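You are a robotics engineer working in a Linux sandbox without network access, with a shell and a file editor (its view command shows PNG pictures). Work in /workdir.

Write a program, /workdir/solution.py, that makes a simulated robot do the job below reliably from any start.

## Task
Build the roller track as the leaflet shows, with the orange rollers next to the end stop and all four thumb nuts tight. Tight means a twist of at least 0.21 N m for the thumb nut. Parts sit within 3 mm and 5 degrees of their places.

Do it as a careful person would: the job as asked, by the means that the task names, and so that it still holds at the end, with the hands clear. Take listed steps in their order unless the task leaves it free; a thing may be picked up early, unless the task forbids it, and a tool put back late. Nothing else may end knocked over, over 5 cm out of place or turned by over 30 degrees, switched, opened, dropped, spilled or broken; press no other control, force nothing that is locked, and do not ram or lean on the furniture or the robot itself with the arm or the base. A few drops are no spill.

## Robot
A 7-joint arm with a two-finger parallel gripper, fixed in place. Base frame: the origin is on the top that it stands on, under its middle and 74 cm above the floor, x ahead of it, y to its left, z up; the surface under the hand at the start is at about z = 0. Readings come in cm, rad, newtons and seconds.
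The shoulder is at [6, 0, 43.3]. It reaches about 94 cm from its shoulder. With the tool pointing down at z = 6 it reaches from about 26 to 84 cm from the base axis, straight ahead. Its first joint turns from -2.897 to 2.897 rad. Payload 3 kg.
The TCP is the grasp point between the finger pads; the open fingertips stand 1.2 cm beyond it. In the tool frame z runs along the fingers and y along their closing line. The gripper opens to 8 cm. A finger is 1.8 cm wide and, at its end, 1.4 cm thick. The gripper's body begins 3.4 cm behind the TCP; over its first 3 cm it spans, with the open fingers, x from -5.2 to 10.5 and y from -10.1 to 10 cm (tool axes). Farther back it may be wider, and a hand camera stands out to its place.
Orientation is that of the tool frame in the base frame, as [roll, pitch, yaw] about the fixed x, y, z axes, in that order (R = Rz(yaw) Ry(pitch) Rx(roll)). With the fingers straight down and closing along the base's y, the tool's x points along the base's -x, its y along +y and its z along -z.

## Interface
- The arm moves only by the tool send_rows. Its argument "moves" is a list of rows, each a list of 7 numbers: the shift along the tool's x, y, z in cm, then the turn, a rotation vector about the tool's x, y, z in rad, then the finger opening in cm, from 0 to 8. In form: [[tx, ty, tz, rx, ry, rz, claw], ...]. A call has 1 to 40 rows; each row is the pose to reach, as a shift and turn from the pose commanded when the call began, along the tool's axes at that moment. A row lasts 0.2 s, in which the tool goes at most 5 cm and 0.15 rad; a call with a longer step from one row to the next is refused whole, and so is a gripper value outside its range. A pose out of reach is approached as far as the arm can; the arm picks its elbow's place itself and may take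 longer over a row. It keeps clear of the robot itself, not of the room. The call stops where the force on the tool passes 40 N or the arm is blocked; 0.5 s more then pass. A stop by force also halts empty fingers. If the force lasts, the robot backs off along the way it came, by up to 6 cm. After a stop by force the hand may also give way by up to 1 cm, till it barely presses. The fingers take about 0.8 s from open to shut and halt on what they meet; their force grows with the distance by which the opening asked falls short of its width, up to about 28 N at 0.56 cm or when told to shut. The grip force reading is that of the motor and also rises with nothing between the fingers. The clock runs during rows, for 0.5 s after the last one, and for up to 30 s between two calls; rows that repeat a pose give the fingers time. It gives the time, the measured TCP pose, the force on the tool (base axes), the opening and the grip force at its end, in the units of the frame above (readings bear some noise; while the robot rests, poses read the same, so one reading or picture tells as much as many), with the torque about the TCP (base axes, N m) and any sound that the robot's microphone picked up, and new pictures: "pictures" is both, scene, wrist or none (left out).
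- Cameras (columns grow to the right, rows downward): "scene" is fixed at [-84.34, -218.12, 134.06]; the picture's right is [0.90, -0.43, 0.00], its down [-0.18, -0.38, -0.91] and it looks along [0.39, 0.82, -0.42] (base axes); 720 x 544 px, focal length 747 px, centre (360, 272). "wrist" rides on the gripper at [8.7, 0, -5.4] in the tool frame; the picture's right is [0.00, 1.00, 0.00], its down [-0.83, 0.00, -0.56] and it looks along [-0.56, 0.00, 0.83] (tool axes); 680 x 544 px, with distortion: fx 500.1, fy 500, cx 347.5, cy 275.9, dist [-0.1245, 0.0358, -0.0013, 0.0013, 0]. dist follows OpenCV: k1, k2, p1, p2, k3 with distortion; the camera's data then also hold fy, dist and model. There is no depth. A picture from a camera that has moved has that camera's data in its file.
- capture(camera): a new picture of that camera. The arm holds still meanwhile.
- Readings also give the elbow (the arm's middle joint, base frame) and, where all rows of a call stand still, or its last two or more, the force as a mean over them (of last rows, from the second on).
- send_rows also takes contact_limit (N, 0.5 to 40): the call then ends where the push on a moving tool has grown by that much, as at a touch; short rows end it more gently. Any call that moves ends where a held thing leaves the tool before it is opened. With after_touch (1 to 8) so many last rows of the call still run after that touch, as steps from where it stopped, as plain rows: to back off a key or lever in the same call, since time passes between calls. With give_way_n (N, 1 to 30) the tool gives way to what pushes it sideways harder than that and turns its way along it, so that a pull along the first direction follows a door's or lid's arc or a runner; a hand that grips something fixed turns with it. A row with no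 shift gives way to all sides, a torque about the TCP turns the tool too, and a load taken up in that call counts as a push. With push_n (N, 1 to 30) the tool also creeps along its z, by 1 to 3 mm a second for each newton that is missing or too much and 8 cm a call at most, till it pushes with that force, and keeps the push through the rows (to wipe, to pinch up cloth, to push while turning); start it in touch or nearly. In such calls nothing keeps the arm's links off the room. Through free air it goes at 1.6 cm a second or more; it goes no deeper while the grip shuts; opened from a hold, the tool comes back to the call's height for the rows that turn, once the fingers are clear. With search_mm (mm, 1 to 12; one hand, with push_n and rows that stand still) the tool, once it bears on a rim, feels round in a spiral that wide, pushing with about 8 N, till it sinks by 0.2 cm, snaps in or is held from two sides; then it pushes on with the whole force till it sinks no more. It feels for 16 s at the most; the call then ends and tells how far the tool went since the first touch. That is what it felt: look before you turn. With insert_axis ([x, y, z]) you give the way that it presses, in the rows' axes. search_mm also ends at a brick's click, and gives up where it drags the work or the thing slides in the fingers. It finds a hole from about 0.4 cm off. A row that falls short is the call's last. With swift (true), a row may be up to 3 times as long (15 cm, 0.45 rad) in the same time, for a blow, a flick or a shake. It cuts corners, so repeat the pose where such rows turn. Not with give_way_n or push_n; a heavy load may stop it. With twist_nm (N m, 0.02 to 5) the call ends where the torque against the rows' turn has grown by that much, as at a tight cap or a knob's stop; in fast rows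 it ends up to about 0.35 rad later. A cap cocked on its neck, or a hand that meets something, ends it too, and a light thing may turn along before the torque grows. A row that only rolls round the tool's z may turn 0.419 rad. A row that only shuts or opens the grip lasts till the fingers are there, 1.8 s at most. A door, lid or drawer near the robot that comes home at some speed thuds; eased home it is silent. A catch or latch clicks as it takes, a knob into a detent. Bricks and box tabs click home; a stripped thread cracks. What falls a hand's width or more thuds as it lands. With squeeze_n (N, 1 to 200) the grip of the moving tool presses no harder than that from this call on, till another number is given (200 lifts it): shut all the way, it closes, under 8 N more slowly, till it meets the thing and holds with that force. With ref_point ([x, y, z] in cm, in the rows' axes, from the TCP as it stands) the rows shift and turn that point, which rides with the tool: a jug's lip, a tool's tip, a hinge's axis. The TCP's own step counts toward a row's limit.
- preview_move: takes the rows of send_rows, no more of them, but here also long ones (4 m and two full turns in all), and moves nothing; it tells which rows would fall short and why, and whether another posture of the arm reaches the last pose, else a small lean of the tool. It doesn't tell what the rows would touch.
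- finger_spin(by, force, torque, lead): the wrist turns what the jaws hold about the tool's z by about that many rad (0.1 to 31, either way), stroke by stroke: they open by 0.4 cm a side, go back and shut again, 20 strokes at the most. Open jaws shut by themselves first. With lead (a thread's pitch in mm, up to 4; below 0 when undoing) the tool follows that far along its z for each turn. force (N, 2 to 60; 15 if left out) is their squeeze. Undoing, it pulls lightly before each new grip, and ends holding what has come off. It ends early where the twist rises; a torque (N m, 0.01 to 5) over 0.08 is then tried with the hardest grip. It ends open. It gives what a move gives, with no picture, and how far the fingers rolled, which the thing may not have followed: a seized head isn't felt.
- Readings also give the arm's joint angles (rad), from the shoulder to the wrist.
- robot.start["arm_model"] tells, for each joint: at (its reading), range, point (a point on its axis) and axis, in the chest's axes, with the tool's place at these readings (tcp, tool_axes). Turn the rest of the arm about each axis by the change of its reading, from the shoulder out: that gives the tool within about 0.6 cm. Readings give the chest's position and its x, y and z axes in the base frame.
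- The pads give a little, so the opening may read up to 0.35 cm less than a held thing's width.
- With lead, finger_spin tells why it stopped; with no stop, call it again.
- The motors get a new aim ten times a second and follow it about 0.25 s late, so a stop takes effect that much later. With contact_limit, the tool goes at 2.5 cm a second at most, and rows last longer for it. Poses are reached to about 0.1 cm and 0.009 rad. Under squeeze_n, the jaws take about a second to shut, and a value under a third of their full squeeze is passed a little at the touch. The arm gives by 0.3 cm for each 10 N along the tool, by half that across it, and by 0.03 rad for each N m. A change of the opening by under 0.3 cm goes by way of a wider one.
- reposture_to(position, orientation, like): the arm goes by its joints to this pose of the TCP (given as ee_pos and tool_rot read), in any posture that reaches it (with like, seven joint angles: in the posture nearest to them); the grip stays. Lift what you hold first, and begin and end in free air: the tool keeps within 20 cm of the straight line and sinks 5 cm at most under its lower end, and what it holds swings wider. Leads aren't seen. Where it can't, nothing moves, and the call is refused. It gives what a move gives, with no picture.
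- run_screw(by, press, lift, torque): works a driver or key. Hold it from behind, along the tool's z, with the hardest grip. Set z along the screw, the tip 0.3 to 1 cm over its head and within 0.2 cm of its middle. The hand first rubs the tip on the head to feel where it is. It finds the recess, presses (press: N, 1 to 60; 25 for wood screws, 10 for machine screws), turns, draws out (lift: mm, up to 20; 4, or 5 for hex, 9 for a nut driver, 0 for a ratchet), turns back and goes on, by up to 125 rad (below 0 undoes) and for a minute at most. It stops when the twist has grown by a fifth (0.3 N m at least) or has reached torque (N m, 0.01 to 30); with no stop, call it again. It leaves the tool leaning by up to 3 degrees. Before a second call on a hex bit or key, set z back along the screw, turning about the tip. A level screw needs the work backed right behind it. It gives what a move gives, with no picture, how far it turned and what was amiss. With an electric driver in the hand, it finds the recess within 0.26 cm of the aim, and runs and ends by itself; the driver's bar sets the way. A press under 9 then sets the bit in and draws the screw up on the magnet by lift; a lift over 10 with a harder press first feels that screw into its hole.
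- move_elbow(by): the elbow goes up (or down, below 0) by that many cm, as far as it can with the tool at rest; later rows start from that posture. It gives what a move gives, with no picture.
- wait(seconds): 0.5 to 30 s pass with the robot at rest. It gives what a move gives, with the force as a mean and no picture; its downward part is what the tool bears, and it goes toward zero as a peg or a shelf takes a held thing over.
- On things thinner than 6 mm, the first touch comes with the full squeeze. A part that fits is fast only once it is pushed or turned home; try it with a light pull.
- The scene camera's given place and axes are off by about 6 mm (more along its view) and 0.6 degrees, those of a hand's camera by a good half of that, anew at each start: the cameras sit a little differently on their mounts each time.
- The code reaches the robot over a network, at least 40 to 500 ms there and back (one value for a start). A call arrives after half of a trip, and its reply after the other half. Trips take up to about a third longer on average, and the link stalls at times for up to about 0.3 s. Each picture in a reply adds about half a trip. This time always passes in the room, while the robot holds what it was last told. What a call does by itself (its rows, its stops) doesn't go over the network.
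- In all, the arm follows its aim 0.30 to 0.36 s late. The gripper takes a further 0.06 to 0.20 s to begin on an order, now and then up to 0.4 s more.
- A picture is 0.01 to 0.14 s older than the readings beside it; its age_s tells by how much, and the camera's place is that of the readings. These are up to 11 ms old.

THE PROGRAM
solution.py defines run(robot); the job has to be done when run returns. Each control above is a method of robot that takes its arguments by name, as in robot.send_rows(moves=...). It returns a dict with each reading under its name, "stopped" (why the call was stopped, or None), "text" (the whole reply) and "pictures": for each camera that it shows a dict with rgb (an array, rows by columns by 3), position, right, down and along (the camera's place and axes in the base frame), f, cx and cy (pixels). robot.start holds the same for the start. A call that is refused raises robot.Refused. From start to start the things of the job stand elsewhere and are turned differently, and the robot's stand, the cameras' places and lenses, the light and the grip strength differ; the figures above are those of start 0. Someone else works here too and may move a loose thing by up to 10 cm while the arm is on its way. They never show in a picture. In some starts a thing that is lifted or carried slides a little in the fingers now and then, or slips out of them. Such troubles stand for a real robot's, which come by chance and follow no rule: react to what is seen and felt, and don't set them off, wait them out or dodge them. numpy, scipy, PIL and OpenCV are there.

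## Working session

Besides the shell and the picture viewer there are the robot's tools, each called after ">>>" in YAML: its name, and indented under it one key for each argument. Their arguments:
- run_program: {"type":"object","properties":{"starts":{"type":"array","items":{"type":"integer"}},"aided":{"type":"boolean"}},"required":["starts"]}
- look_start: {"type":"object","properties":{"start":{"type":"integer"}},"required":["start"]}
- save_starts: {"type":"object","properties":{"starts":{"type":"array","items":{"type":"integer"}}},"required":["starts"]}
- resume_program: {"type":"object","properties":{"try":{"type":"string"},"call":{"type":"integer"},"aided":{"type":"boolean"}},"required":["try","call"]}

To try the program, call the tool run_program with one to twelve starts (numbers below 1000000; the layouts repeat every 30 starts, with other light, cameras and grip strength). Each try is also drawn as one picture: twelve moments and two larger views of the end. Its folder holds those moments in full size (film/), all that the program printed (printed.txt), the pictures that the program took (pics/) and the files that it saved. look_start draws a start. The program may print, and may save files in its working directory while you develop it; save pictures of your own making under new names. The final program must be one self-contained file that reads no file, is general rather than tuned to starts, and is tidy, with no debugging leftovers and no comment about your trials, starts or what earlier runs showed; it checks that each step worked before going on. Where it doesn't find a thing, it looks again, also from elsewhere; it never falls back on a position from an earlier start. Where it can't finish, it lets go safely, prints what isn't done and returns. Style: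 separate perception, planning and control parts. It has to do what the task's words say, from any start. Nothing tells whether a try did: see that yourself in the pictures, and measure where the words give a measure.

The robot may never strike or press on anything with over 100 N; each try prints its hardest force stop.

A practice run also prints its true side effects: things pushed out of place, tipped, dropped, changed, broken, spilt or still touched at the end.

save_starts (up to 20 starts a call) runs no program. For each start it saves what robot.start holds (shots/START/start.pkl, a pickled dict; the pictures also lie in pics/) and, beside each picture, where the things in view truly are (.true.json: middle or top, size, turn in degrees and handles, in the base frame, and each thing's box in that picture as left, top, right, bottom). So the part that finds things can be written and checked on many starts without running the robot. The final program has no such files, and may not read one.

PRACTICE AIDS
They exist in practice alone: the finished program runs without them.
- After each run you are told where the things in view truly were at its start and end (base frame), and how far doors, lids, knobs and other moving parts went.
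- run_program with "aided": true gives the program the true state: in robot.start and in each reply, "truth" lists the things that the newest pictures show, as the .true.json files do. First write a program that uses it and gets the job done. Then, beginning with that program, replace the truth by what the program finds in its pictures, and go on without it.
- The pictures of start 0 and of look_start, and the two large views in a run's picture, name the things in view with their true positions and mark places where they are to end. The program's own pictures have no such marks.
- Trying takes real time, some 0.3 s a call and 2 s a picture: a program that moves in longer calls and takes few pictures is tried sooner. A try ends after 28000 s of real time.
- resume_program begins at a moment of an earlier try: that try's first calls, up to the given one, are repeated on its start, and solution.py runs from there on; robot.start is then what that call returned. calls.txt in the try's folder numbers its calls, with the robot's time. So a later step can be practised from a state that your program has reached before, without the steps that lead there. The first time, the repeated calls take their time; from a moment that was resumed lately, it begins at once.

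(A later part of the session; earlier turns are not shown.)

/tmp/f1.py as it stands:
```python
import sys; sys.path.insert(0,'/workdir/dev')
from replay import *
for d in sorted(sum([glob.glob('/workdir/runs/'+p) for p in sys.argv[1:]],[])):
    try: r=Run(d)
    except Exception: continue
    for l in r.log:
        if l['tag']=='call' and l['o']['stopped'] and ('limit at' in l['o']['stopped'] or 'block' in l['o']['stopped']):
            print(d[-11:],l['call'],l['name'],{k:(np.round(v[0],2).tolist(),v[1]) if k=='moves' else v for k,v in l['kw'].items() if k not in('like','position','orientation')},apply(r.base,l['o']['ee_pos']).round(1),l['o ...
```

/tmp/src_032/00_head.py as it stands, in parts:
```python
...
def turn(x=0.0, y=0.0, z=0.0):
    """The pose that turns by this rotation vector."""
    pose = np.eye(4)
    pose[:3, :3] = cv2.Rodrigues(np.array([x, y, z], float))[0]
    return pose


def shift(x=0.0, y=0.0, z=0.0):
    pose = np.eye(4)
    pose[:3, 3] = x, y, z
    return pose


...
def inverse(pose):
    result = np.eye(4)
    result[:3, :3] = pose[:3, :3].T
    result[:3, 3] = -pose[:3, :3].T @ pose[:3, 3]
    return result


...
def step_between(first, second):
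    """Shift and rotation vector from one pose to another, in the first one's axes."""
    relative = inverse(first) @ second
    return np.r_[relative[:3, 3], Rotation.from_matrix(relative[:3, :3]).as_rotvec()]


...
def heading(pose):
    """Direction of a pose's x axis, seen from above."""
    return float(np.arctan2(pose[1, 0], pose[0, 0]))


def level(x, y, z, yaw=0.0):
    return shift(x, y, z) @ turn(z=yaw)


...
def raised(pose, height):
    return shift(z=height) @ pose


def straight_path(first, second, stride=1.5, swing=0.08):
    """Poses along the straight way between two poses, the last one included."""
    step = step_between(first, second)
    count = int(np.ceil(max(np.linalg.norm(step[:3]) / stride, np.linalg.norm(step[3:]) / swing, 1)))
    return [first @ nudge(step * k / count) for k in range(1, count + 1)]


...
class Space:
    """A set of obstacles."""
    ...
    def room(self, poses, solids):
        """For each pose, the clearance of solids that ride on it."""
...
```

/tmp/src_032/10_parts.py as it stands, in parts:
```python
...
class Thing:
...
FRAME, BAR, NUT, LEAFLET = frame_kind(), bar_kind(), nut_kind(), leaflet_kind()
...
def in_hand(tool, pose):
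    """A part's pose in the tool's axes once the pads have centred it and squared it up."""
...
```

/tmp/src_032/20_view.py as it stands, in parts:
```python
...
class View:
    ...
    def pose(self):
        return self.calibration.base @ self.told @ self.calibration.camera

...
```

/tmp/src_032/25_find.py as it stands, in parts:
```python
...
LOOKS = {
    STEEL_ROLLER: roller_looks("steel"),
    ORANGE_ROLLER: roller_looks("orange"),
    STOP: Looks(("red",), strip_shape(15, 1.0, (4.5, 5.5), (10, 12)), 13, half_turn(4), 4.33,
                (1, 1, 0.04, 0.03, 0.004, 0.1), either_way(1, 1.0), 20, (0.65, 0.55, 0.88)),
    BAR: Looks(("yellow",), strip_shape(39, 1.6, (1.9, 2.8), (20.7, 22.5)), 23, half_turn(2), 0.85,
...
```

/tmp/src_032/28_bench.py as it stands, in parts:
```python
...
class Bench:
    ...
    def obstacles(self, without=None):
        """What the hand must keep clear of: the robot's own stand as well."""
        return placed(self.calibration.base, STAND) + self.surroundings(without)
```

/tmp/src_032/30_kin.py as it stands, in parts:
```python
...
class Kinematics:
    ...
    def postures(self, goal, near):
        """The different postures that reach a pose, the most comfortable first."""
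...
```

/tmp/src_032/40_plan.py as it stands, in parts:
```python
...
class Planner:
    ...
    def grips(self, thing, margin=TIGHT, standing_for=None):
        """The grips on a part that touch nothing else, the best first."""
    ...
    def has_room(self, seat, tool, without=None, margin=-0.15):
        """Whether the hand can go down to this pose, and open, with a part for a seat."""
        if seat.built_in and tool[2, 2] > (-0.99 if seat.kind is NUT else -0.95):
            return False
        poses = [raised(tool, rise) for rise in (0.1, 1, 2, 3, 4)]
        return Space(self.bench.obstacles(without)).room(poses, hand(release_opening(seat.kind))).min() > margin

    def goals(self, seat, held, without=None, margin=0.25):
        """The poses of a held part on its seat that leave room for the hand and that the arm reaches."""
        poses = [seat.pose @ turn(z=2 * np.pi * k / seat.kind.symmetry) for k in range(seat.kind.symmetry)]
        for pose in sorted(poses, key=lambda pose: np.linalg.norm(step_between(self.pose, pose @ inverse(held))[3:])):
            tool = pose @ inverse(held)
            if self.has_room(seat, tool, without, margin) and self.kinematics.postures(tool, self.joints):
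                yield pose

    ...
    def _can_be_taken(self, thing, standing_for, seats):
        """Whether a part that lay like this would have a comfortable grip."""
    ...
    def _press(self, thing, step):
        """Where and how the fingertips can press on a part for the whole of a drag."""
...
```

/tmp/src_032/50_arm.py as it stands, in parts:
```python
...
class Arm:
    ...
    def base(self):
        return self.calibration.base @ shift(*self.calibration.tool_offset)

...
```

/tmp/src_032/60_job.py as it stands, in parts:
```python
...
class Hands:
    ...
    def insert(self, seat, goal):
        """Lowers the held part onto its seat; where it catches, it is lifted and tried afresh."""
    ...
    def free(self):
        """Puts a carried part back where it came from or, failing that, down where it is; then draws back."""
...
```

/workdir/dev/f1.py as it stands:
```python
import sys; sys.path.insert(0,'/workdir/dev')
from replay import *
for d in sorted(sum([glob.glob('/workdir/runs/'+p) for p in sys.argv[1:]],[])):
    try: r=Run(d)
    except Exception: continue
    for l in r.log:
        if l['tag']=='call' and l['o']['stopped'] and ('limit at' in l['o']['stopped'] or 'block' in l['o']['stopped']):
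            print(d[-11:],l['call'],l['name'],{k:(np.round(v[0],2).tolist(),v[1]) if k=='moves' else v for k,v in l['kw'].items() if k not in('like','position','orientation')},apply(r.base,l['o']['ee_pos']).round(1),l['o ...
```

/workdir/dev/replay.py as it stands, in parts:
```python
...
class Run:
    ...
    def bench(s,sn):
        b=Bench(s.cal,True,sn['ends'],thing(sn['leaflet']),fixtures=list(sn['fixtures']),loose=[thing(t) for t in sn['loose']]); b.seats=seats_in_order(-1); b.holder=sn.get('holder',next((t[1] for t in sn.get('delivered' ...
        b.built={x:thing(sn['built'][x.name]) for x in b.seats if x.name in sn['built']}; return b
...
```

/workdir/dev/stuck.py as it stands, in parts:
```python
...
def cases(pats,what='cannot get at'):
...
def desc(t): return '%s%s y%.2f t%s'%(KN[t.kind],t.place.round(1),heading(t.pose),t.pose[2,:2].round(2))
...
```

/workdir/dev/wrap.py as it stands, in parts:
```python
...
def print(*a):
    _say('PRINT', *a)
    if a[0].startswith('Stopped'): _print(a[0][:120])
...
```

>>> run_program:
  starts: [335,341,342,343,330,331,332,334,336,338,339,344]

```text
start 335: the program ran to its end; ended at 1377 s after 743 calls; force stops 0; side effects: none; picture: runs/032_start335/film.png
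truly, at the start (base frame, cm): steel roller middle [40.5, 59.7, 2.4], turned -90.0 degrees; steel roller middle [40.5, 50.9, 2.4], turned -90.0 degrees; steel roller middle [40.5, 46.4, 2.4], turned -90.0 degrees; steel roller middle [40.5, 42.1, 2.4], turned -90.0 degrees; steel roller middle [40.5, -14.3, 2.4], turned -90.0 degrees; steel roller middle [40.5, -23.1, 2.4], turned -90.0 degrees; steel roller middle [40.5, -27.5, 2.4], turned -90.0 degrees; brake roller middle [40.5, 55.2, 2.4], turned -90.0 degrees; brake roller middle [40.5, -18.8, 2.4], turned -90.0 degrees; red end stop middle [25.5, -19.6, 4.4], turned 0.0 degrees; yellow guide bar middle [17.6, 24.2, 0.9], turned -85.0 degrees; yellow guide bar middle [25.3, 13.9, 0.9], turned -87.0 degrees; thumb nut middle [19.3, 57.2, 0.8], turned -76.0 degrees; thumb nut middle [26.9, 53.9, 0.8], turned 90.0 degrees; thumb nut middle [25.5, 37.2, 0.8], turned -155.0 degrees
truly, at the end (base frame, cm): steel roller middle [39.9, 32.9, 4.2], turned -90.0 degrees; steel roller middle [40.0, 9.9, 4.2], turned -90.0 degrees; steel roller middle [40.0, 14.5, 4.2], turned -90.0 degrees; steel roller middle [40.0, 19.1, 4.2], turned -90.0 degrees; steel roller middle [40.0, 28.3, 4.2], turned -90.0 degrees; steel roller middle [39.9, 5.3, 4.2], turned -90.0 degrees; steel roller middle [40.0, 23.6, 4.2], turned -90.0 degrees; brake roller middle [40.0, -4.0, 4.2], turned -90.0 degrees; brake roller middle [40.0, 0.6, 4.2], turned -90.0 degrees; red end stop middle [40.1, -7.3, 5.8], turned -90.0 degrees; yellow guide bar middle [48.7, 14.4, 5.9], turned -90.0 degrees; yellow guide bar middle [31.3, 14.5, 5.9], turned -90.0 degrees; thumb nut middle [48.7, -1.7, 7.6], turned -113.0 degrees; thumb nut middle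 [31.3, 30.5, 7.6], turned 56.0 degrees; thumb nut middle [48.7, 30.5, 7.6], turned 171.0 degrees; thumb nut middle [31.3, -1.7, 7.6], turned 168.0 degrees
built 16, t 1377, real 1565, cpu 87

start 341: the program ran to its end; ended at 1695 s after 895 calls; force stops 0; side effects: none; picture: runs/032_start341/film.png
truly, at the start (base frame, cm): steel roller middle [40.5, 49.7, 2.4], turned -90.0 degrees; steel roller middle [40.5, 40.9, 2.4], turned -90.0 degrees; steel roller middle [40.5, 36.4, 2.4], turned -90.0 degrees; steel roller middle [40.5, 32.1, 2.4], turned -90.0 degrees; steel roller middle [40.5, -24.3, 2.4], turned -90.0 degrees; steel roller middle [40.5, -33.1, 2.4], turned -90.0 degrees; steel roller middle [40.5, -37.5, 2.4], turned -90.0 degrees; brake roller middle [40.5, 45.2, 2.4], turned -90.0 degrees; brake roller middle [40.5, -28.8, 2.4], turned -90.0 degrees; red end stop middle [25.5, -29.6, 4.4], turned 0.0 degrees; yellow guide bar middle [19.8, 9.7, 0.9], turned -87.0 degrees; yellow guide bar middle [27.0, 3.1, 0.9], turned -84.0 degrees; thumb nut middle [27.8, 38.0, 0.8], turned 74.0 degrees; thumb nut middle [9.0, 30.1, 0.8], turned -98.0 degrees
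truly, at the end (base frame, cm): steel roller middle [39.9, 22.9, 4.2], turned -90.0 degrees; steel roller middle [40.1, 9.1, 4.2], turned -90.0 degrees; steel roller middle [40.1, -0.1, 4.2], turned -90.0 degrees; steel roller middle [40.0, 4.5, 4.2], turned -90.0 degrees; steel roller middle [40.0, 18.3, 4.2], turned -90.0 degrees; steel roller middle [40.0, -4.7, 4.2], turned -90.0 degrees; steel roller middle [40.0, 13.6, 4.2], turned -90.0 degrees; brake roller middle [40.0, -14.0, 4.2], turned -90.0 degrees; brake roller middle [40.0, -9.3, 4.2], turned -90.0 degrees; red end stop middle [39.9, -17.3, 5.8], turned 90.0 degrees; yellow guide bar middle [31.2, 4.4, 5.9], turned -90.0 degrees; yellow guide bar middle [48.7, 4.3, 5.9], turned 90.0 degrees; thumb nut middle [48.7, -11.7, 7.6], turned 12.0 degrees; thumb nut middle [31.3, -11.7, 7.6], turned 35.0 degrees; thumb nut middle [48.7, 20.5, 7.6], turned -140.0 degrees; thumb nut middle [31.3, 20.5, 7.6], turned 65.0 degrees
built 16, t 1695, real 1810, cpu 62

start 342: the program ran to its end; ended at 2045 s after 1016 calls; force stops 0; side effects: none; picture: runs/032_start342/film.png
truly, at the start (base frame, cm): steel roller middle [70.8, 13.5, 2.4], turned -135.0 degrees; steel roller middle [64.6, 7.3, 2.4], turned -135.0 degrees; steel roller middle [61.4, 4.1, 2.4], turned -135.0 degrees; steel roller middle [58.4, 1.1, 2.4], turned -135.0 degrees; steel roller middle [18.5, -38.8, 2.4], turned -135.0 degrees; steel roller middle [12.3, -45.0, 2.4], turned -135.0 degrees; steel roller middle [9.2, -48.1, 2.4], turned -135.0 degrees; brake roller middle [67.6, 10.3, 2.4], turned -135.0 degrees; brake roller middle [15.3, -42.0, 2.4], turned -135.0 degrees; red end stop middle [4.2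, -31.9, 4.4], turned -45.0 degrees; yellow guide bar middle [17.6, -5.8, 0.9], turned -137.0 degrees; yellow guide bar middle [26.1, -5.8, 0.9], turned -134.0 degrees; thumb nut middle [57.1, 16.9, 0.8], turned 26.0 degrees; thumb nut middle [49.4, 11.8, 0.8], turned 16.0 degrees; thumb nut middle [41.5, 2.3, 0.8], turned 20.0 degrees; track leaflet middle [48.7, -37.8, 13.3], turned -135.0 degrees
truly, at the end (base frame, cm): steel roller middle [51.5, -5.1, 4.2], turned -135.0 degrees; steel roller middle [41.8, -14.8, 4.2], turned -135.0 degrees; steel roller middle [35.2, -21.3, 4.2], turned -135.0 degrees; steel roller middle [38.5, -18.1, 4.2], turned -135.0 degrees; steel roller middle [48.2, -8.3, 4.2], turned -135.0 degrees; steel roller middle [32.1, -24.7, 4.2], turned -135.0 degrees; steel roller middle [45.0, -11.6, 4.2], turned -135.0 degrees; brake roller middle [28.8, -27.8, 4.2], turned -135.0 degrees; brake roller middle [25.5, -31.2, 4.2], turned -135.0 degrees; red end stop middle [23.2, -33.4, 5.8], turned 45.0 degrees; yellow guide bar middle [32.2, -12.0, 5.9], turned -135.0 degrees; yellow guide bar middle [44.6, -24.2, 5.9], turned -135.0 degrees; thumb nut middle [56.0, -12.9, 7.6], turned -83.0 degrees; thumb nut middle [33.2, -35.6, 7.6], turned -7.0 degrees; thumb nut middle [43.7, -0.6, 7.6], turned -8.0 degrees; thumb nut middle [20.9, -23.3, 7.6], turned 17.0 degrees
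built 16, t 2044, real 2243, cpu 95

start 343: the program ran to its end; ended at 1486 s after 761 calls; force stops 0; side effects: none; picture: runs/032_start343/film.png
truly, at the start (base frame, cm): steel roller middle [40.5, 59.7, 2.4], turned -90.0 degrees; steel roller middle [40.5, 50.9, 2.4], turned -90.0 degrees; steel roller middle [40.5, 46.4, 2.4], turned -90.0 degrees; steel roller middle [40.5, 42.1, 2.4], turned -90.0 degrees; steel roller middle [40.5, -14.3, 2.4], turned -90.0 degrees; steel roller middle [40.5, -23.1, 2.4], turned -90.0 degrees; steel roller middle [40.5, -27.5, 2.4], turned -90.0 degrees; brake roller middle [40.5, 55.2, 2.4], turned -90.0 degrees; brake roller middle [40.5, -18.8, 2.4], turned -90.0 degrees; red end stop middle [25.5, -19.6, 4.4], turned 0.0 degrees; yellow guide bar middle [17.6, 18.6, 0.9], turned -93.0 degrees; yellow guide bar middle [26.4, 11.7, 0.9], turned -83.0 degrees; thumb nut middle [27.5, 61.0, 0.8], turned 139.0 degrees; thumb nut middle [17.6, 43.5, 0.8], turned 74.0 degrees; thumb nut middle [35.2, 34.4, 0.8], turned -91.0 degrees; thumb nut middle [25.3, 38.9, 0.8], turned -179.0 degrees
truly, at the end (base frame, cm): steel roller middle [39.9, 28.3, 4.2], turned -90.0 degrees; steel roller middle [39.9, 19.0, 4.2], turned -90.0 degrees; steel roller middle [39.9, 9.9, 4.2], turned -90.0 degrees; steel roller middle [40.0, 14.5, 4.2], turned -90.0 degrees; steel roller middle [40.0, 32.8, 4.2], turned -90.0 degrees; steel roller middle [40.1, 5.2, 4.2], turned -90.0 degrees; steel roller middle [39.9, 23.7, 4.2], turned -90.0 degrees; brake roller middle [40.0, -4.0, 4.2], turned -90.0 degrees; brake roller middle [39.9, 0.7, 4.2], turned -90.0 degrees; red end stop middle [40.1,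 -7.3, 5.8], turned 90.0 degrees; yellow guide bar middle [48.7, 14.4, 5.9], turned -90.0 degrees; yellow guide bar middle [31.3, 14.5, 5.9], turned -90.0 degrees; thumb nut middle [31.3, 30.5, 7.6], turned 101.0 degrees; thumb nut middle [48.7, 30.5, 7.6], turned 39.0 degrees; thumb nut middle [48.7, -1.7, 7.6], turned -131.0 degrees; thumb nut middle [31.3, -1.7, 7.6], turned 146.0 degrees
built 16, t 1485, real 1697, cpu 77

start 330: the program ran to its end; ended at 1511 s after 795 calls; force stops 0; side effects: none; picture: runs/032_start330/film.png
truly, at the start (base frame, cm): steel roller middle [40.5, 59.7, 2.4], turned -90.0 degrees; steel roller middle [40.5, 50.9, 2.4], turned -90.0 degrees; steel roller middle [40.5, 46.3, 2.4], turned -90.0 degrees; steel roller middle [40.5, 42.1, 2.4], turned -90.0 degrees; steel roller middle [40.5, -14.3, 2.4], turned -90.0 degrees; steel roller middle [40.5, -23.1, 2.4], turned -90.0 degrees; steel roller middle [40.5, -27.5, 2.4], turned -90.0 degrees; brake roller middle [40.5, 55.1, 2.4], turned -90.0 degrees; brake roller middle [40.5, -18.9, 2.4], turned -90.0 degrees; red end stop middle [25.5, -19.6, 4.4], turned 0.0 degrees; yellow guide bar middle [19.1, 6.1, 0.9], turned -90.0 degrees; yellow guide bar middle [27.3, 13.9, 0.9], turned -85.0 degrees; thumb nut middle [27.0, 48.0, 0.8], turned 107.0 degrees; thumb nut middle [27.9, 40.5, 0.8], turned 70.0 degrees; track leaflet middle [60.6, 19.4, 13.3], turned -90.0 degrees
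truly, at the end (base frame, cm): steel roller middle [39.9, 32.9, 4.2], turned -90.0 degrees; steel roller middle [40.0, 14.5, 4.2], turned -90.0 degrees; steel roller middle [39.9, 5.3, 4.2], turned -90.0 degrees; steel roller middle [40.0, 9.9, 4.2], turned -90.0 degrees; steel roller middle [40.0, 28.3, 4.2], turned -90.0 degrees; steel roller middle [39.9, 19.0, 4.2], turned -90.0 degrees; steel roller middle [40.0, 23.6, 4.2], turned -90.0 degrees; brake roller middle [40.0, 0.6, 4.2], turned -90.0 degrees; red end stop middle [40.1, -7.3, 5.8], turned 90.0 degrees; yellow guide bar middle [48.7, 14.5, 5.9], turned -90.0 degrees; yellow guide bar middle [31.2, 14.4, 5.9], turned -90.0 degrees; thumb nut middle [31.3, -1.7, 7.6], turned -137.0 degrees; thumb nut middle [48.7, -1.7, 7.6], turned 56.0 degrees; thumb nut middle [48.7, 30.5, 7.6], turned 84.0 degrees; thumb nut middle [31.3, 30.5, 7.6], turned 50.0 degrees; track leaflet middle [63.8, 19.6, 13.3], turned -90.0 degrees
built 16, t 1511, real 1735, cpu 114

start 331: the program ran to its end; ended at 1491 s after 812 calls; force stops 0; side effects: none; picture: runs/032_start331/film.png
truly, at the start (base frame, cm): steel roller middle [40.5, 69.7, 2.4], turned -90.0 degrees; steel roller middle [40.5, 60.9, 2.4], turned -90.0 degrees; steel roller middle [40.5, 56.4, 2.4], turned -90.0 degrees; steel roller middle [40.5, 52.1, 2.4], turned -90.0 degrees; steel roller middle [40.5, -4.3, 2.4], turned -90.0 degrees; steel roller middle [40.5, -13.1, 2.4], turned -90.0 degrees; steel roller middle [40.5, -17.5, 2.4], turned -90.0 degrees; brake roller middle [40.5, 65.2, 2.4], turned -90.0 degrees; brake roller middle [40.5, -8.8, 2.4], turned -90.0 degrees; red end stop middle [25.5, -9.6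, 4.4], turned 0.0 degrees; yellow guide bar middle [16.8, 19.6, 0.9], turned -98.0 degrees; yellow guide bar middle [27.7, 25.6, 0.9], turned -91.0 degrees; thumb nut middle [22.9, 72.8, 0.8], turned -152.0 degrees; thumb nut middle [24.8, 66.0, 0.8], turned 26.0 degrees; thumb nut middle [28.1, 60.4, 0.8], turned 55.0 degrees; thumb nut middle [22.0, 47.6, 0.8], turned -59.0 degrees
truly, at the end (base frame, cm): steel roller middle [39.9, 38.3, 4.2], turned -90.0 degrees; steel roller middle [40.0, 15.2, 4.2], turned -90.0 degrees; steel roller middle [40.0, 24.5, 4.2], turned -90.0 degrees; steel roller middle [39.9, 29.1, 4.2], turned -90.0 degrees; steel roller middle [40.0, 42.9, 4.2], turned -90.0 degrees; steel roller middle [40.0, 19.9, 4.2], turned -90.0 degrees; steel roller middle [39.9, 33.7, 4.2], turned -90.0 degrees; brake roller middle [40.1, 6.0, 4.2], turned -90.0 degrees; brake roller middle [40.0, 10.7, 4.2], turned -90.0 degrees; red end stop middle [40.1, 2.7, 5.8], turned 90.0 degrees; yellow guide bar middle [48.7, 24.5, 5.9], turned -90.0 degrees; yellow guide bar middle [31.2, 24.5, 5.9], turned -90.0 degrees; thumb nut middle [48.7, 40.5, 7.6], turned 171.0 degrees; thumb nut middle [31.3, 8.3, 7.6], turned -11.0 degrees; thumb nut middle [48.7, 8.3, 7.6], turned 27.0 degrees; thumb nut middle [31.3, 40.5, 7.6], turned -99.0 degrees
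built 16, t 1491, real 1723, cpu 99

start 332: the program ran to its end; ended at 1366 s after 764 calls; force stops 0; side effects: none; picture: runs/032_start332/film.png
truly, at the start (base frame, cm): steel roller middle [40.5, 69.7, 2.4], turned -90.0 degrees; steel roller middle [40.5, 60.9, 2.4], turned -90.0 degrees; steel roller middle [40.5, 56.4, 2.4], turned -90.0 degrees; steel roller middle [40.5, 52.1, 2.4], turned -90.0 degrees; steel roller middle [40.5, -4.3, 2.4], turned -90.0 degrees; steel roller middle [40.5, -13.1, 2.4], turned -90.0 degrees; steel roller middle [40.5, -17.5, 2.4], turned -90.0 degrees; brake roller middle [40.5, 65.2, 2.4], turned -90.0 degrees; brake roller middle [40.5, -8.8, 2.4], turned -90.0 degrees; red end stop middle [25.5, -9.6, 4.4], turned 0.0 degrees; yellow guide bar middle [19.7, 19.7, 0.9], turned -86.0 degrees; yellow guide bar middle [27.7, 21.8, 0.9], turned -92.0 degrees; thumb nut middle [29.6, 75.3, 0.8], turned 91.0 degrees; thumb nut middle [15.7, 55.8, 0.8], turned 95.0 degrees; thumb nut middle [20.6, 54.2, 0.8], turned -5.0 degrees; thumb nut middle [20.5, 47.0, 0.8], turned -34.0 degrees
truly, at the end (base frame, cm): steel roller middle [40.0, 42.9, 4.2], turned -90.0 degrees; steel roller middle [39.9, 19.9, 4.2], turned -90.0 degrees; steel roller middle [40.0, 29.1, 4.2], turned -90.0 degrees; steel roller middle [40.0, 24.5, 4.2], turned -90.0 degrees; steel roller middle [39.9, 38.2, 4.2], turned -90.0 degrees; steel roller middle [39.9, 15.3, 4.2], turned -90.0 degrees; steel roller middle [40.1, 33.6, 4.2], turned -90.0 degrees; brake roller middle [40.0, 6.1, 4.2], turned -90.0 degrees; brake roller middle [40.0, 10.6, 4.2], turned -90.0 degrees; red end stop middle [40.0, 2.8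, 5.8], turned -90.0 degrees; yellow guide bar middle [48.6, 24.4, 5.9], turned -90.0 degrees; yellow guide bar middle [31.3, 24.4, 5.9], turned -90.0 degrees; thumb nut middle [31.3, 8.3, 7.6], turned 61.0 degrees; thumb nut middle [31.3, 40.5, 7.6], turned 58.0 degrees; thumb nut middle [48.7, 8.3, 7.6], turned -39.0 degrees; thumb nut middle [48.7, 40.5, 7.6], turned -99.0 degrees
built 16, t 1366, real 1601, cpu 80

start 334: the program ran to its end; ended at 2597 s after 1178 calls; force stops 0; side effects: none; picture: runs/032_start334/film.png
truly, at the start (base frame, cm): steel roller middle [40.5, 44.7, 2.4], turned -90.0 degrees; steel roller middle [40.5, 35.9, 2.4], turned -90.0 degrees; steel roller middle [40.5, 31.4, 2.4], turned -90.0 degrees; steel roller middle [40.5, 27.1, 2.4], turned -90.0 degrees; steel roller middle [40.5, -29.3, 2.4], turned -90.0 degrees; steel roller middle [40.5, -38.1, 2.4], turned -90.0 degrees; steel roller middle [40.5, -42.5, 2.4], turned -90.0 degrees; brake roller middle [40.5, 40.2, 2.4], turned -90.0 degrees; brake roller middle [40.5, -33.8, 2.4], turned -90.0 degrees; red end stop middle [25.5, -34.6, 4.4], turned 0.0 degrees; yellow guide bar middle [19.8, -13.3, 0.9], turned -95.0 degrees; yellow guide bar middle [28.5, 5.3, 0.9], turned -89.0 degrees; thumb nut middle [36.1, 51.5, 0.8], turned -114.0 degrees; thumb nut middle [37.5, 20.7, 0.8], turned 128.0 degrees; track leaflet middle [59.9, -3.9, 13.3], turned -90.0 degrees
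truly, at the end (base frame, cm): steel roller middle [39.9, 17.9, 4.2], turned -90.0 degrees; steel roller middle [40.0, -5.1, 4.2], turned -90.0 degrees; steel roller middle [39.9, 4.1, 4.2], turned -90.0 degrees; steel roller middle [40.0, -0.5, 4.2], turned -90.0 degrees; steel roller middle [40.0, 13.2, 4.2], turned -90.0 degrees; steel roller middle [40.0, -9.8, 4.2], turned -90.0 degrees; steel roller middle [40.0, 8.7, 4.2], turned -90.0 degrees; brake roller middle [40.1, -14.4, 4.2], turned -90.0 degrees; brake roller middle [39.9, -18.9, 4.2], turned -90.0 degrees; red end stop middle [40.0, -22.3, 5.8], turned 90.0 degrees; yellow guide bar middle [48.7, -0.6, 5.9], turned -90.0 degrees; yellow guide bar middle [28.5, 5.3, 0.9], turned -89.0 degrees; thumb nut middle [36.1, 51.5, 0.8], turned -114.0 degrees; thumb nut middle [27.2, 39.9, 0.8], turned 112.0 degrees; thumb nut middle [17.2, 21.7, 0.8], turned 145.0 degrees; thumb nut middle [26.0, 31.3, 0.8], turned 128.0 degrees
Stopped, as the guide bar on the near rail could not be fitted. Not done: guide bar on the near rail, thumb nut on the l
built 11, t 2597, real 3221, cpu 1016

start 336: the program ran to its end; ended at 1714 s after 916 calls; force stops 1, the hardest at 40 N; side effects: none; picture: runs/032_start336/film.png
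truly, at the start (base frame, cm): steel roller middle [40.5, 49.7, 2.4], turned -90.0 degrees; steel roller middle [40.5, 40.9, 2.4], turned -90.0 degrees; steel roller middle [40.5, 36.3, 2.4], turned -90.0 degrees; steel roller middle [40.5, 32.1, 2.4], turned -90.0 degrees; steel roller middle [40.5, -24.3, 2.4], turned -90.0 degrees; steel roller middle [40.5, -33.1, 2.4], turned -90.0 degrees; steel roller middle [40.5, -37.5, 2.4], turned -90.0 degrees; brake roller middle [40.5, 45.1, 2.4], turned -90.0 degrees; brake roller middle [40.5, -28.9, 2.4], turned -90.0 degrees; red end stop middle [25.5, -29.6, 4.4], turned 0.0 degrees; yellow guide bar middle [16.9, 1.4, 0.9], turned -96.0 degrees; yellow guide bar middle [24.2, 2.1, 0.9], turned -92.0 degrees; thumb nut middle [21.3, 51.8, 0.8], turned 79.0 degrees; thumb nut middle [23.0, 30.8, 0.8], turned 95.0 degrees; thumb nut middle [28.0, 27.0, 0.8], turned -55.0 degrees
truly, at the end (base frame, cm): steel roller middle [40.1, 18.3, 4.2], turned -90.0 degrees; steel roller middle [40.0, 9.1, 4.2], turned -90.0 degrees; steel roller middle [40.0, 4.4, 4.2], turned -90.0 degrees; steel roller middle [39.9, -0.1, 4.2], turned -90.0 degrees; steel roller middle [40.0, 22.9, 4.2], turned -90.0 degrees; steel roller middle [40.0, -4.7, 4.2], turned -90.0 degrees; steel roller middle [40.1, 13.6, 4.2], turned -90.0 degrees; brake roller middle [40.1, -14.0, 4.2], turned -90.0 degrees; brake roller middle [40.0, -9.4, 4.2], turned -90.0 degrees; red end stop middle [39.9, -17.3, 5.8], turned 90.0 degrees; yellow guide bar middle [48.7, 4.4, 5.9], turned -90.0 degrees; yellow guide bar middle [31.3, 4.5, 5.9], turned -90.0 degrees; thumb nut middle [48.7, 20.5, 7.6], turned 42.0 degrees; thumb nut middle [48.7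, -11.7, 7.6], turned 77.0 degrees; thumb nut middle [31.3, 20.5, 7.6], turned -154.0 degrees; thumb nut middle [31.3, -11.7, 7.6], turned -96.0 degrees
built 16, t 1714, real 1954, cpu 102

start 338: the program ran to its end; ended at 1350 s after 703 calls; force stops 0; side effects: none; picture: runs/032_start338/film.png
truly, at the start (base frame, cm): steel roller middle [40.5, 59.7, 2.4], turned -90.0 degrees; steel roller middle [40.5, 50.9, 2.4], turned -90.0 degrees; steel roller middle [40.5, 46.4, 2.4], turned -90.0 degrees; steel roller middle [40.5, 42.1, 2.4], turned -90.0 degrees; steel roller middle [40.5, -14.3, 2.4], turned -90.0 degrees; steel roller middle [40.5, -23.1, 2.4], turned -90.0 degrees; steel roller middle [40.5, -27.5, 2.4], turned -90.0 degrees; brake roller middle [40.5, 55.2, 2.4], turned -90.0 degrees; brake roller middle [40.5, -18.8, 2.4], turned -90.0 degrees; red end stop middle [25.5, -19.6, 4.4], turned 0.0 degrees; yellow guide bar middle [17.6, 8.2, 0.9], turned -97.0 degrees; yellow guide bar middle [28.0, 16.1, 0.9], turned -92.0 degrees; thumb nut middle [19.7, 50.4, 0.8], turned -22.0 degrees; thumb nut middle [27.4, 57.7, 0.8], turned 117.0 degrees; thumb nut middle [27.1, 47.1, 0.8], turned 112.0 degrees; thumb nut middle [16.3, 40.7, 0.8], turned -94.0 degrees
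truly, at the end (base frame, cm): steel roller middle [40.0, 32.8, 4.2], turned -90.0 degrees; steel roller middle [40.0, 19.1, 4.2], turned -90.0 degrees; steel roller middle [40.0, 9.9, 4.2], turned -90.0 degrees; steel roller middle [40.0, 5.3, 4.2], turned -90.0 degrees; steel roller middle [40.1, 28.3, 4.2], turned -90.0 degrees; steel roller middle [39.9, 14.5, 4.2], turned -90.0 degrees; steel roller middle [40.0, 23.6, 4.2], turned -90.0 degrees; brake roller middle [40.0, 0.6, 4.2], turned -90.0 degrees; brake roller middle [40.0, -4.0, 4.2], turned -90.0 degrees; red end stop middle [40.0, -7.3, 5.8], turned 90.0 degrees; yellow guide bar middle [31.3, 14.4, 5.9], turned -90.0 degrees; yellow guide bar middle [48.7, 14.5, 5.9], turned -90.0 degrees; thumb nut middle [48.7, 30.5, 7.6], turned -55.0 degrees; thumb nut middle [31.3, 30.5, 7.6], turned 95.0 degrees; thumb nut middle [48.7, -1.7, 7.6], turned 60.0 degrees; thumb nut middle [31.3, -1.7, 7.6], turned -101.0 degrees
built 16, t 1350, real 1549, cpu 63

start 339: the program ran to its end; ended at 1697 s after 807 calls; force stops 0; side effects: none; picture: runs/032_start339/film.png
truly, at the start (base frame, cm): steel roller middle [40.5, 44.7, 2.4], turned -90.0 degrees; steel roller middle [40.5, 35.9, 2.4], turned -90.0 degrees; steel roller middle [40.5, 31.4, 2.4], turned -90.0 degrees; steel roller middle [40.5, 27.1, 2.4], turned -90.0 degrees; steel roller middle [40.5, -29.3, 2.4], turned -90.0 degrees; steel roller middle [40.5, -38.1, 2.4], turned -90.0 degrees; steel roller middle [40.5, -42.5, 2.4], turned -90.0 degrees; brake roller middle [40.5, 40.2, 2.4], turned -90.0 degrees; brake roller middle [40.5, -33.8, 2.4], turned -90.0 degrees; red end stop middle [25.5, -34.6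, 4.4], turned 0.0 degrees; yellow guide bar middle [18.7, 2.0, 0.9], turned -99.0 degrees; yellow guide bar middle [26.2, -4.3, 0.9], turned -91.0 degrees; thumb nut middle [27.8, 25.4, 0.8], turned 112.0 degrees; thumb nut middle [45.8, 10.7, 0.8], turned -76.0 degrees; track leaflet middle [60.1, 1.2, 13.3], turned -89.0 degrees
truly, at the end (base frame, cm): steel roller middle [39.9, 13.3, 4.2], turned -90.0 degrees; steel roller middle [40.0, -5.2, 4.2], turned -90.0 degrees; steel roller middle [40.0, 4.0, 4.2], turned -90.0 degrees; steel roller middle [40.0, -0.5, 4.2], turned -90.0 degrees; steel roller middle [40.0, 17.9, 4.2], turned -90.0 degrees; steel roller middle [40.1, -9.7, 4.2], turned -90.0 degrees; steel roller middle [40.0, 8.7, 4.2], turned -90.0 degrees; brake roller middle [40.0, -14.3, 4.2], turned -90.0 degrees; brake roller middle [39.9, -18.9, 4.2], turned -90.0 degrees; red end stop middle [40.1, -22.3, 5.8], turned -90.0 degrees; yellow guide bar middle [48.7, -0.6, 5.9], turned -90.0 degrees; yellow guide bar middle [31.3, -0.6, 5.9], turned -90.0 degrees; thumb nut middle [48.7, -16.7, 7.6], turned 97.0 degrees; thumb nut middle [48.7, 15.5, 7.6], turned 37.0 degrees; thumb nut middle [31.3, -16.7, 7.6], turned 64.0 degrees; thumb nut middle [31.3, 15.5, 7.6], turned -113.0 degrees
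built 16, t 1696, real 1825, cpu 85

start 344: the program ran to its end; ended at 1466 s after 727 calls; force stops 0; side effects: none; picture: runs/032_start344/film.png
truly, at the start (base frame, cm): steel roller middle [77.9, 20.6, 2.4], turned -135.0 degrees; steel roller middle [71.7, 14.4, 2.4], turned -135.0 degrees; steel roller middle [68.5, 11.2, 2.4], turned -135.0 degrees; steel roller middle [65.5, 8.2, 2.4], turned -135.0 degrees; steel roller middle [25.6, -31.7, 2.4], turned -135.0 degrees; steel roller middle [19.3, -37.9, 2.4], turned -135.0 degrees; steel roller middle [16.2, -41.0, 2.4], turned -135.0 degrees; brake roller middle [74.7, 17.4, 2.4], turned -135.0 degrees; brake roller middle [22.4, -34.9, 2.4], turned -135.0 degrees; red end stop middle [11.2, -24.8, 4.4], turned -45.0 degrees; yellow guide bar middle [31.5, 3.5, 0.9], turned -133.0 degrees; yellow guide bar middle [33.2, -3.9, 0.9], turned -140.0 degrees; thumb nut middle [53.0, 30.1, 0.8], turned 4.0 degrees; thumb nut middle [58.9, 20.1, 0.8], turned 135.0 degrees; thumb nut middle [53.8, 13.7, 0.8], turned -49.0 degrees; thumb nut middle [49.7, 22.4, 0.8], turned -90.0 degrees
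truly, at the end (base frame, cm): steel roller middle [58.6, 1.9, 4.2], turned -135.0 degrees; steel roller middle [42.3, -14.3, 4.2], turned -135.0 degrees; steel roller middle [48.8, -7.8, 4.2], turned -135.0 degrees; steel roller middle [45.6, -11.0, 4.2], turned -135.0 degrees; steel roller middle [55.3, -1.2, 4.2], turned -135.0 degrees; steel roller middle [39.1, -17.5, 4.2], turned -135.0 degrees; steel roller middle [52.1, -4.5, 4.2], turned -135.0 degrees; brake roller middle [32.6, -24.1, 4.2], turned -135.0 degrees; brake roller middle [35.9, -20.8, 4.2], turned -135.0 degrees; red end stop middle [30.2, -26.3, 5.8], turned 45.0 degrees; yellow guide bar middle [51.7, -17.3, 5.9], turned -135.0 degrees; yellow guide bar middle [39.4, -4.9, 5.9], turned -135.0 degrees; thumb nut middle [63.1, -5.8, 7.6], turned -31.0 degrees; thumb nut middle [50.8, 6.5, 7.6], turned 97.0 degrees; thumb nut middle [28.0, -16.3, 7.6], turned -76.0 degrees; thumb nut middle [40.3, -28.6, 7.6], turned -129.0 degrees
built 16, t 1465, real 1688, cpu 72
```

```bash
cd /workdir; grep -n -E "add (guide|thumb)|drag|PRINT|!!|SOUND|STOP|leaflet|take (guide|thumb)" runs/032_start334/trace.txt | grep -v survey | cut -c1-190 | head -60; python dev/f1.py '032_*'; grep -c PRINT runs/032_*/trace.txt
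```

```text
1:[  24 c17] leaflet leaflet [10.25, -3.22, 0.0] y-0.00 s1.00
4:[  69 c39] leaflet leaflet [9.96, -3.28, 0.0] y0.00 s1.00
15:[  69 c39]   add guide b [-20.26, -12.76, 0.86] y1.48 s0.99 
16:[  69 c39]   add guide b [-11.54, 5.84, 0.88] y-1.55 s0.99 
17:[  69 c39]   add thumb n [-3.94, 52.03, 0.75] y0.00 s1.00 
18:[  69 c39]   add thumb n [-22.8, 22.25, 0.76] y0.00 s1.00 
19:[  69 c39]   add thumb n [-12.85, 40.49, 0.74] y0.00 s0.99 
20:[  69 c39]   add thumb n [-2.49, 21.29, 0.77] y0.00 s0.98 
23:[  69 c39]  take thumb n [-2.49, 21.29, 0.77] y0.00 s0.98 grip [0.0, 0.0, -1.1, -0.0, 0.0, -3.14] 5.0 -> parking place
34:[ 133 c66]   add thumb n [-13.96, 31.91, 0.76] y0.00 s0.99 
168:[ 510 c298] leaflet leaflet [13.77, -3.3, 0.0] y0.00 s1.00
170:[ 510 c298]  take guide b [-20.26, -12.76, 0.86] y1.48 s0.99 grip [-11.5, 0.0, -0.7, -0.0, 0.0, -3.14] 4.2 -> guide bar on the far rail
181:[ 547 c318]   add guide b [8.7, 0.0, 5.9] y1.57 s1.00 
185:[ 551 c321]   !! _advance Lost the hand cannot get at the guide bar
186:[ 551 c321] PRINT Trouble with the guide bar on the near rail: the hand cannot get at the guide bar.
191:[ 714 c386]   STOP reposture_to the arm was blocked (arm near the robot's body); the commanded pose is now the measured one
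192:[ 715 c386]   !! swing OutOfReach the arm does not reach a pose
196:[ 737 c402]   add guide b [-11.55, 5.86, 0.88] y-1.55 s0.99 
199:[ 737 c402]   !! _advance Lost the hand cannot get at the guide bar
200:[ 737 c402] PRINT Trouble with the guide bar on the near rail: the hand cannot get at the guide bar.
210:[ 920 c480]   add guide b [-11.54, 5.86, 0.86] y-1.55 s0.99 
212:[ 920 c480]   !! _advance Lost the hand cannot get at the guide bar
213:[ 920 c480] PRINT Trouble with the guide bar on the near rail: the hand cannot get at the guide bar.
221:[1110 c558]   add guide b [-11.55, 5.85, 0.87] y-1.55 s0.99 
223:[1110 c558]   !! _advance Lost the hand cannot get at the guide bar
224:[1110 c558] PRINT Trouble with the guide bar on the near rail: the hand cannot get at the guide bar.
234:[1298 c637]   add guide b [-11.56, 5.87, 0.88] y-1.55 s1.00 
236:[1298 c637]   !! _advance Lost the hand cannot get at the guide bar
237:[1298 c637] PRINT Trouble with the guide bar on the near rail: the hand cannot get at the guide bar.
243:[1488 c716]   add guide b [-11.56, 5.86, 0.87] y-1.55 s0.99 
245:[1488 c716]   !! _advance Lost the hand cannot get at the guide bar
246:[1488 c716] PRINT Trouble with the guide bar on the near rail: the hand cannot get at the guide bar.
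256:[1657 c790]   add guide b [-11.56, 5.85, 0.87] y-1.55 s0.99 
258:[1657 c790]   !! _advance Lost the hand cannot get at the guide bar
259:[1657 c790] PRINT Trouble with the guide bar on the near rail: the hand cannot get at the guide bar.
269:[1835 c869]   add guide b [-11.55, 5.85, 0.89] y-1.55 s0.99 
271:[1835 c869]   !! _advance Lost the hand cannot get at the guide bar
272:[1835 c869] PRINT Trouble with the guide bar on the near rail: the hand cannot get at the guide bar.
280:[2030 c948]   add guide b [-11.55, 5.86, 0.87] y-1.55 s0.99 
282:[2030 c948]   !! _advance Lost the hand cannot get at the guide bar
283:[2030 c948] PRINT Trouble with the guide bar on the near rail: the hand cannot get at the guide bar.
293:[2215 c1027]   add guide b [-11.56, 5.85, 0.85] y-1.55 s1.00 
295:[2215 c1027]   !! _advance Lost the hand cannot get at the guide bar
296:[2215 c1027] PRINT Trouble with the guide bar on the near rail: the hand cannot get at the guide bar.
302:[2412 c1104]   add guide b [-11.56, 5.85, 0.87] y-1.55 s0.99 
304:[2412 c1104]   !! _advance Lost the hand cannot get at the guide bar
305:[2412 c1104] PRINT Trouble with the guide bar on the near rail: the hand cannot get at the guide bar.
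314:[2597 c1178]   add guide b [-11.55, 5.87, 0.87] y-1.55 s1.00 
315:[2597 c1178] PRINT Stopped, as the guide bar on the near rail could not be fitted. Not done: guide bar on the near rail, thumb nut on the left far stud, thumb nut on the right far stud, 
32_start334 386 reposture_to {} [-1.  14.3 39.2] [0.0, 0.1, -0.4]  blocked (arm near the robot's body); the commanded pose is [-0.3 -1.   0.7  3.   1.1  0.8 -0.5]
32_start336 350 send_rows {'moves': ([-1.58, 9.08, -0.02, 0.0, 0.0, 0.0, 0.0], 31), 'contact_limit': 20.0} [-17.   -7.9   2.9] [0.4, 0.7, 1.7] row 22: the force on the tool passed its limit at 40 N (the [ 0.6  0.7 -0.3  2.8  2.5  0.4  0.9]
runs/032_start330/trace.txt:3
runs/032_start331/trace.txt:3
runs/032_start332/trace.txt:1
runs/032_start334/trace.txt:12
runs/032_start335/trace.txt:4
runs/032_start336/trace.txt:3
runs/032_start338/trace.txt:1
runs/032_start339/trace.txt:1
runs/032_start341/trace.txt:1
runs/032_start342/trace.txt:3
runs/032_start343/trace.txt:2
runs/032_start344/trace.txt:1
```

```bash
cd /workdir; grep -h -E "drag|take guide" runs/*_start{4,64,204,34}/trace.txt 2>/dev/null | cut -c1-170; cat > /tmp/c1.py <<'E'
import sys; sys.path.insert(0,'/workdir/dev')
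from stuck import *
name,R,P,seat,T=next(cases(['032_start334']))
bar=T[0]; print(desc(bar),[desc(t) for t in P.bench.loose],P.joints)
G=P.grips(bar); print('grips',len(G))
import collections
steps=[np.array([x,y,0.]) for x in (0,-1,1,-2,2,-3,3,-4.5,4.5,-6,6,8) for y in range(-18,19,3) if x or y]
n=0
for step in sorted(steps,key=np.linalg.norm):
    thing=bar
    way=[thing.pose,*straight_path(thing.pose,shift(*step)@thing.pose),level(*(thing.place+step)[:2],LOOKS[thing.kind].usual_height,heading(thing.pose))]
    rooms=Space(P.bench.obstacles(thing)).room([raised(p,.35) for p in way],thing.kind.solids); free=rooms>=min(rooms[0]-.1,.3)
    if free[:-1].all():
        moved=Thing(BAR,way[-1] if free[-1] else way[-2]); ok=P._can_be_taken(moved,thing,[seat]); t0=time.time()
        print(step,ok,ok and P._press(thing,step) is not None,'%.1f'%(time.time()-t0)); n+=1
        if n>25: break
E
python /tmp/c1.py
```

```text
[ 582 c337]  take guide b [-20.27, -12.76, 0.85] y1.48 s0.98 grip [-11.5, 0.0, -0.7, 0.0, 0.0, -3.14] 4.2 -> guide bar on the far rail
[ 626 c366]  take guide b [-20.24, -12.84, 0.86] y1.48 s1.00 grip [-11.5, 0.0, -0.7, 0.0, 0.0, -3.14] 4.2 -> guide bar on the far rail
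[ 670 c390]  drag guide b [-11.53, 5.85, 0.9] y-1.55 s0.99 [-11.44, 1.85, 3.0] [-3.0, 3.0, 0.0]
[ 696 c405]  take guide b [-14.49, 8.72, 0.86] y-1.55 s1.00 grip [-13.0, -0.0, -1.0, 0.0, 0.0, -3.14] 4.2 -> guide bar on the near rail
[ 733 c429]  take guide b [-14.42, 8.67, 0.85] y-1.55 s1.00 grip [-13.0, 0.0, -1.0, -0.0, 0.0, -3.14] 4.2 -> guide bar on the near rail
[ 835 c427]  take guide b [-20.32, -12.76, 0.72] y1.48 s0.97 grip [-13.0, 0.0, -1.25, 0.0, -0.2, -3.13] 3.0 -> guide bar on the far rail
[1066 c517]  drag guide b [-11.53, 5.85, 0.88] y-1.55 s0.98 [-11.44, 1.85, 2.98] [-3.0, -3.0, 0.0]
[1234 c589]  take guide b [-14.45, 2.87, 0.88] y-1.55 s1.00 grip [11.5, -0.0, -1.0, 0.0, 0.0, 0.0] 3.0 -> guide bar on the far rail
[1485 c674]  take guide b [-14.36, 2.78, 0.87] y-1.54 s1.00 grip [13.0, 0.0, -1.25, 0.07, -0.0, -0.0] 3.0 -> guide bar on the far rail
[ 729 c355]  take guide b [-22.38, 0.63, 0.78] y-1.56 s0.96 grip [-11.5, 0.0, -0.7, 0.0, 0.0, -3.14] 4.2 -> guide bar on the far rail
[ 782 c381]  drag guide b [-12.07, -1.89, 0.86] y-1.55 s0.97 [-12.07, -1.89, 2.96] [-2.0, 0.0, 0.0]
[ 820 c402]  take guide b [-13.92, -1.76, 0.88] y-1.51 s0.99 grip [-10.0, -0.0, -1.25, -0.0, 0.11, -3.14] 3.0 -> guide bar on the near rail
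guide bar[-11.5   5.8   0.9] y-1.55 t[0. 0.] ['guide bar[-11.5   5.8   0.9] y-1.55 t[0. 0.]', 'thumb nut[-3.9 52.   0.7] y0.00 t[0. 0.]', 'thumb nut[-22.8  22.3   0.8] y0.00 t[0. 0.]', 'thumb nut[-12.8  40.5   0.7] y0.00 t[0. 0.]', 'thumb nut[-14.   31.9   0.8] y0.00 t[0. 0.]'] [-0.42  0.39  0.11  2.54 -0.19  0.21 -1.7 ]
grips 0
[-1.  0.  0.] False False 0.0
[-2.  0.  0.] False False 0.0
[ 0. -3.  0.] False False 0.0
[0. 3. 0.] False False 0.0
[-3.  0.  0.] False False 0.0
[-1. -3.  0.] False False 0.0
[-1.  3.  0.] False False 0.0
[-2. -3.  0.] False False 0.0
[-2.  3.  0.] False False 0.0
[-3. -3.  0.] False False 0.0
[-3.  3.  0.] False False 0.0
[-4.5  0.   0. ] False False 0.0
[-4.5 -3.   0. ] False False 0.0
[-4.5  3.   0. ] False False 0.0
[ 0. -6.  0.] False False 0.0
[-6.  0.  0.] False False 0.0
[-1. -6.  0.] False False 0.0
[-2. -6.  0.] False False 0.0
[-3. -6.  0.] False False 0.0
[-6. -3.  0.] False False 0.0
[-6.  3.  0.] False False 0.0
[-4.5 -6.   0. ] False False 0.0
[-6. -6.  0.] False False 0.0
[-6.  6.  0.] False False 0.0
[ 0. -9.  0.] False False 0.0
[-1. -9.  0.] False False 0.0
```

```bash
cd /workdir; cat > /tmp/c2.py <<'E'
import sys; sys.path.insert(0,'/workdir/dev')
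from stuck import *
name,R,P,seat,T=next(cases(['032_start334']))
bar=T[0]; print(desc(P.bench.leaflet), [ (k.name,desc(t)) for k,t in P.bench.built.items() if t.kind is BAR], seat.name, seat.pose[:3,3], R.base[:3,3])
for st in ((-3,3),(-4.5,0),(-6,0),(-3,-3)):
    m=Thing(BAR,shift(*st)@bar.pose); G=P.grips(m,.35,bar); print(st,len(G))
    for g in G[:14]:
        held=in_hand(g.pose,m.pose)
        print('  ',step_between(m.pose@turn(x=np.pi),g.pose).round(2),g.opening,len(list(P.goals(seat,held,bar))),[len(P.kinematics.postures(g.pose@shift(z=-r),P.joints)) for r in (0,5.5)],[P.has_room(seat,seat.pose@turn(z=a)@inverse(held),bar,.25) for a in (0,np.pi)])
E
python /tmp/c2.py
```

```text
leaflet[13.8 -3.3  0. ] y0.00 t[0. 0.] [('guide bar on the far rail', 'guide bar[8.7 0.  5.9] y1.57 t[0. 0.]')] guide bar on the near rail [-8.7  0.   5.9] [-39.96   0.62  -0.18]
(-3, 3) 0
(-4.5, 0) 0
(-6, 0) 0
(-3, -3) 0
```

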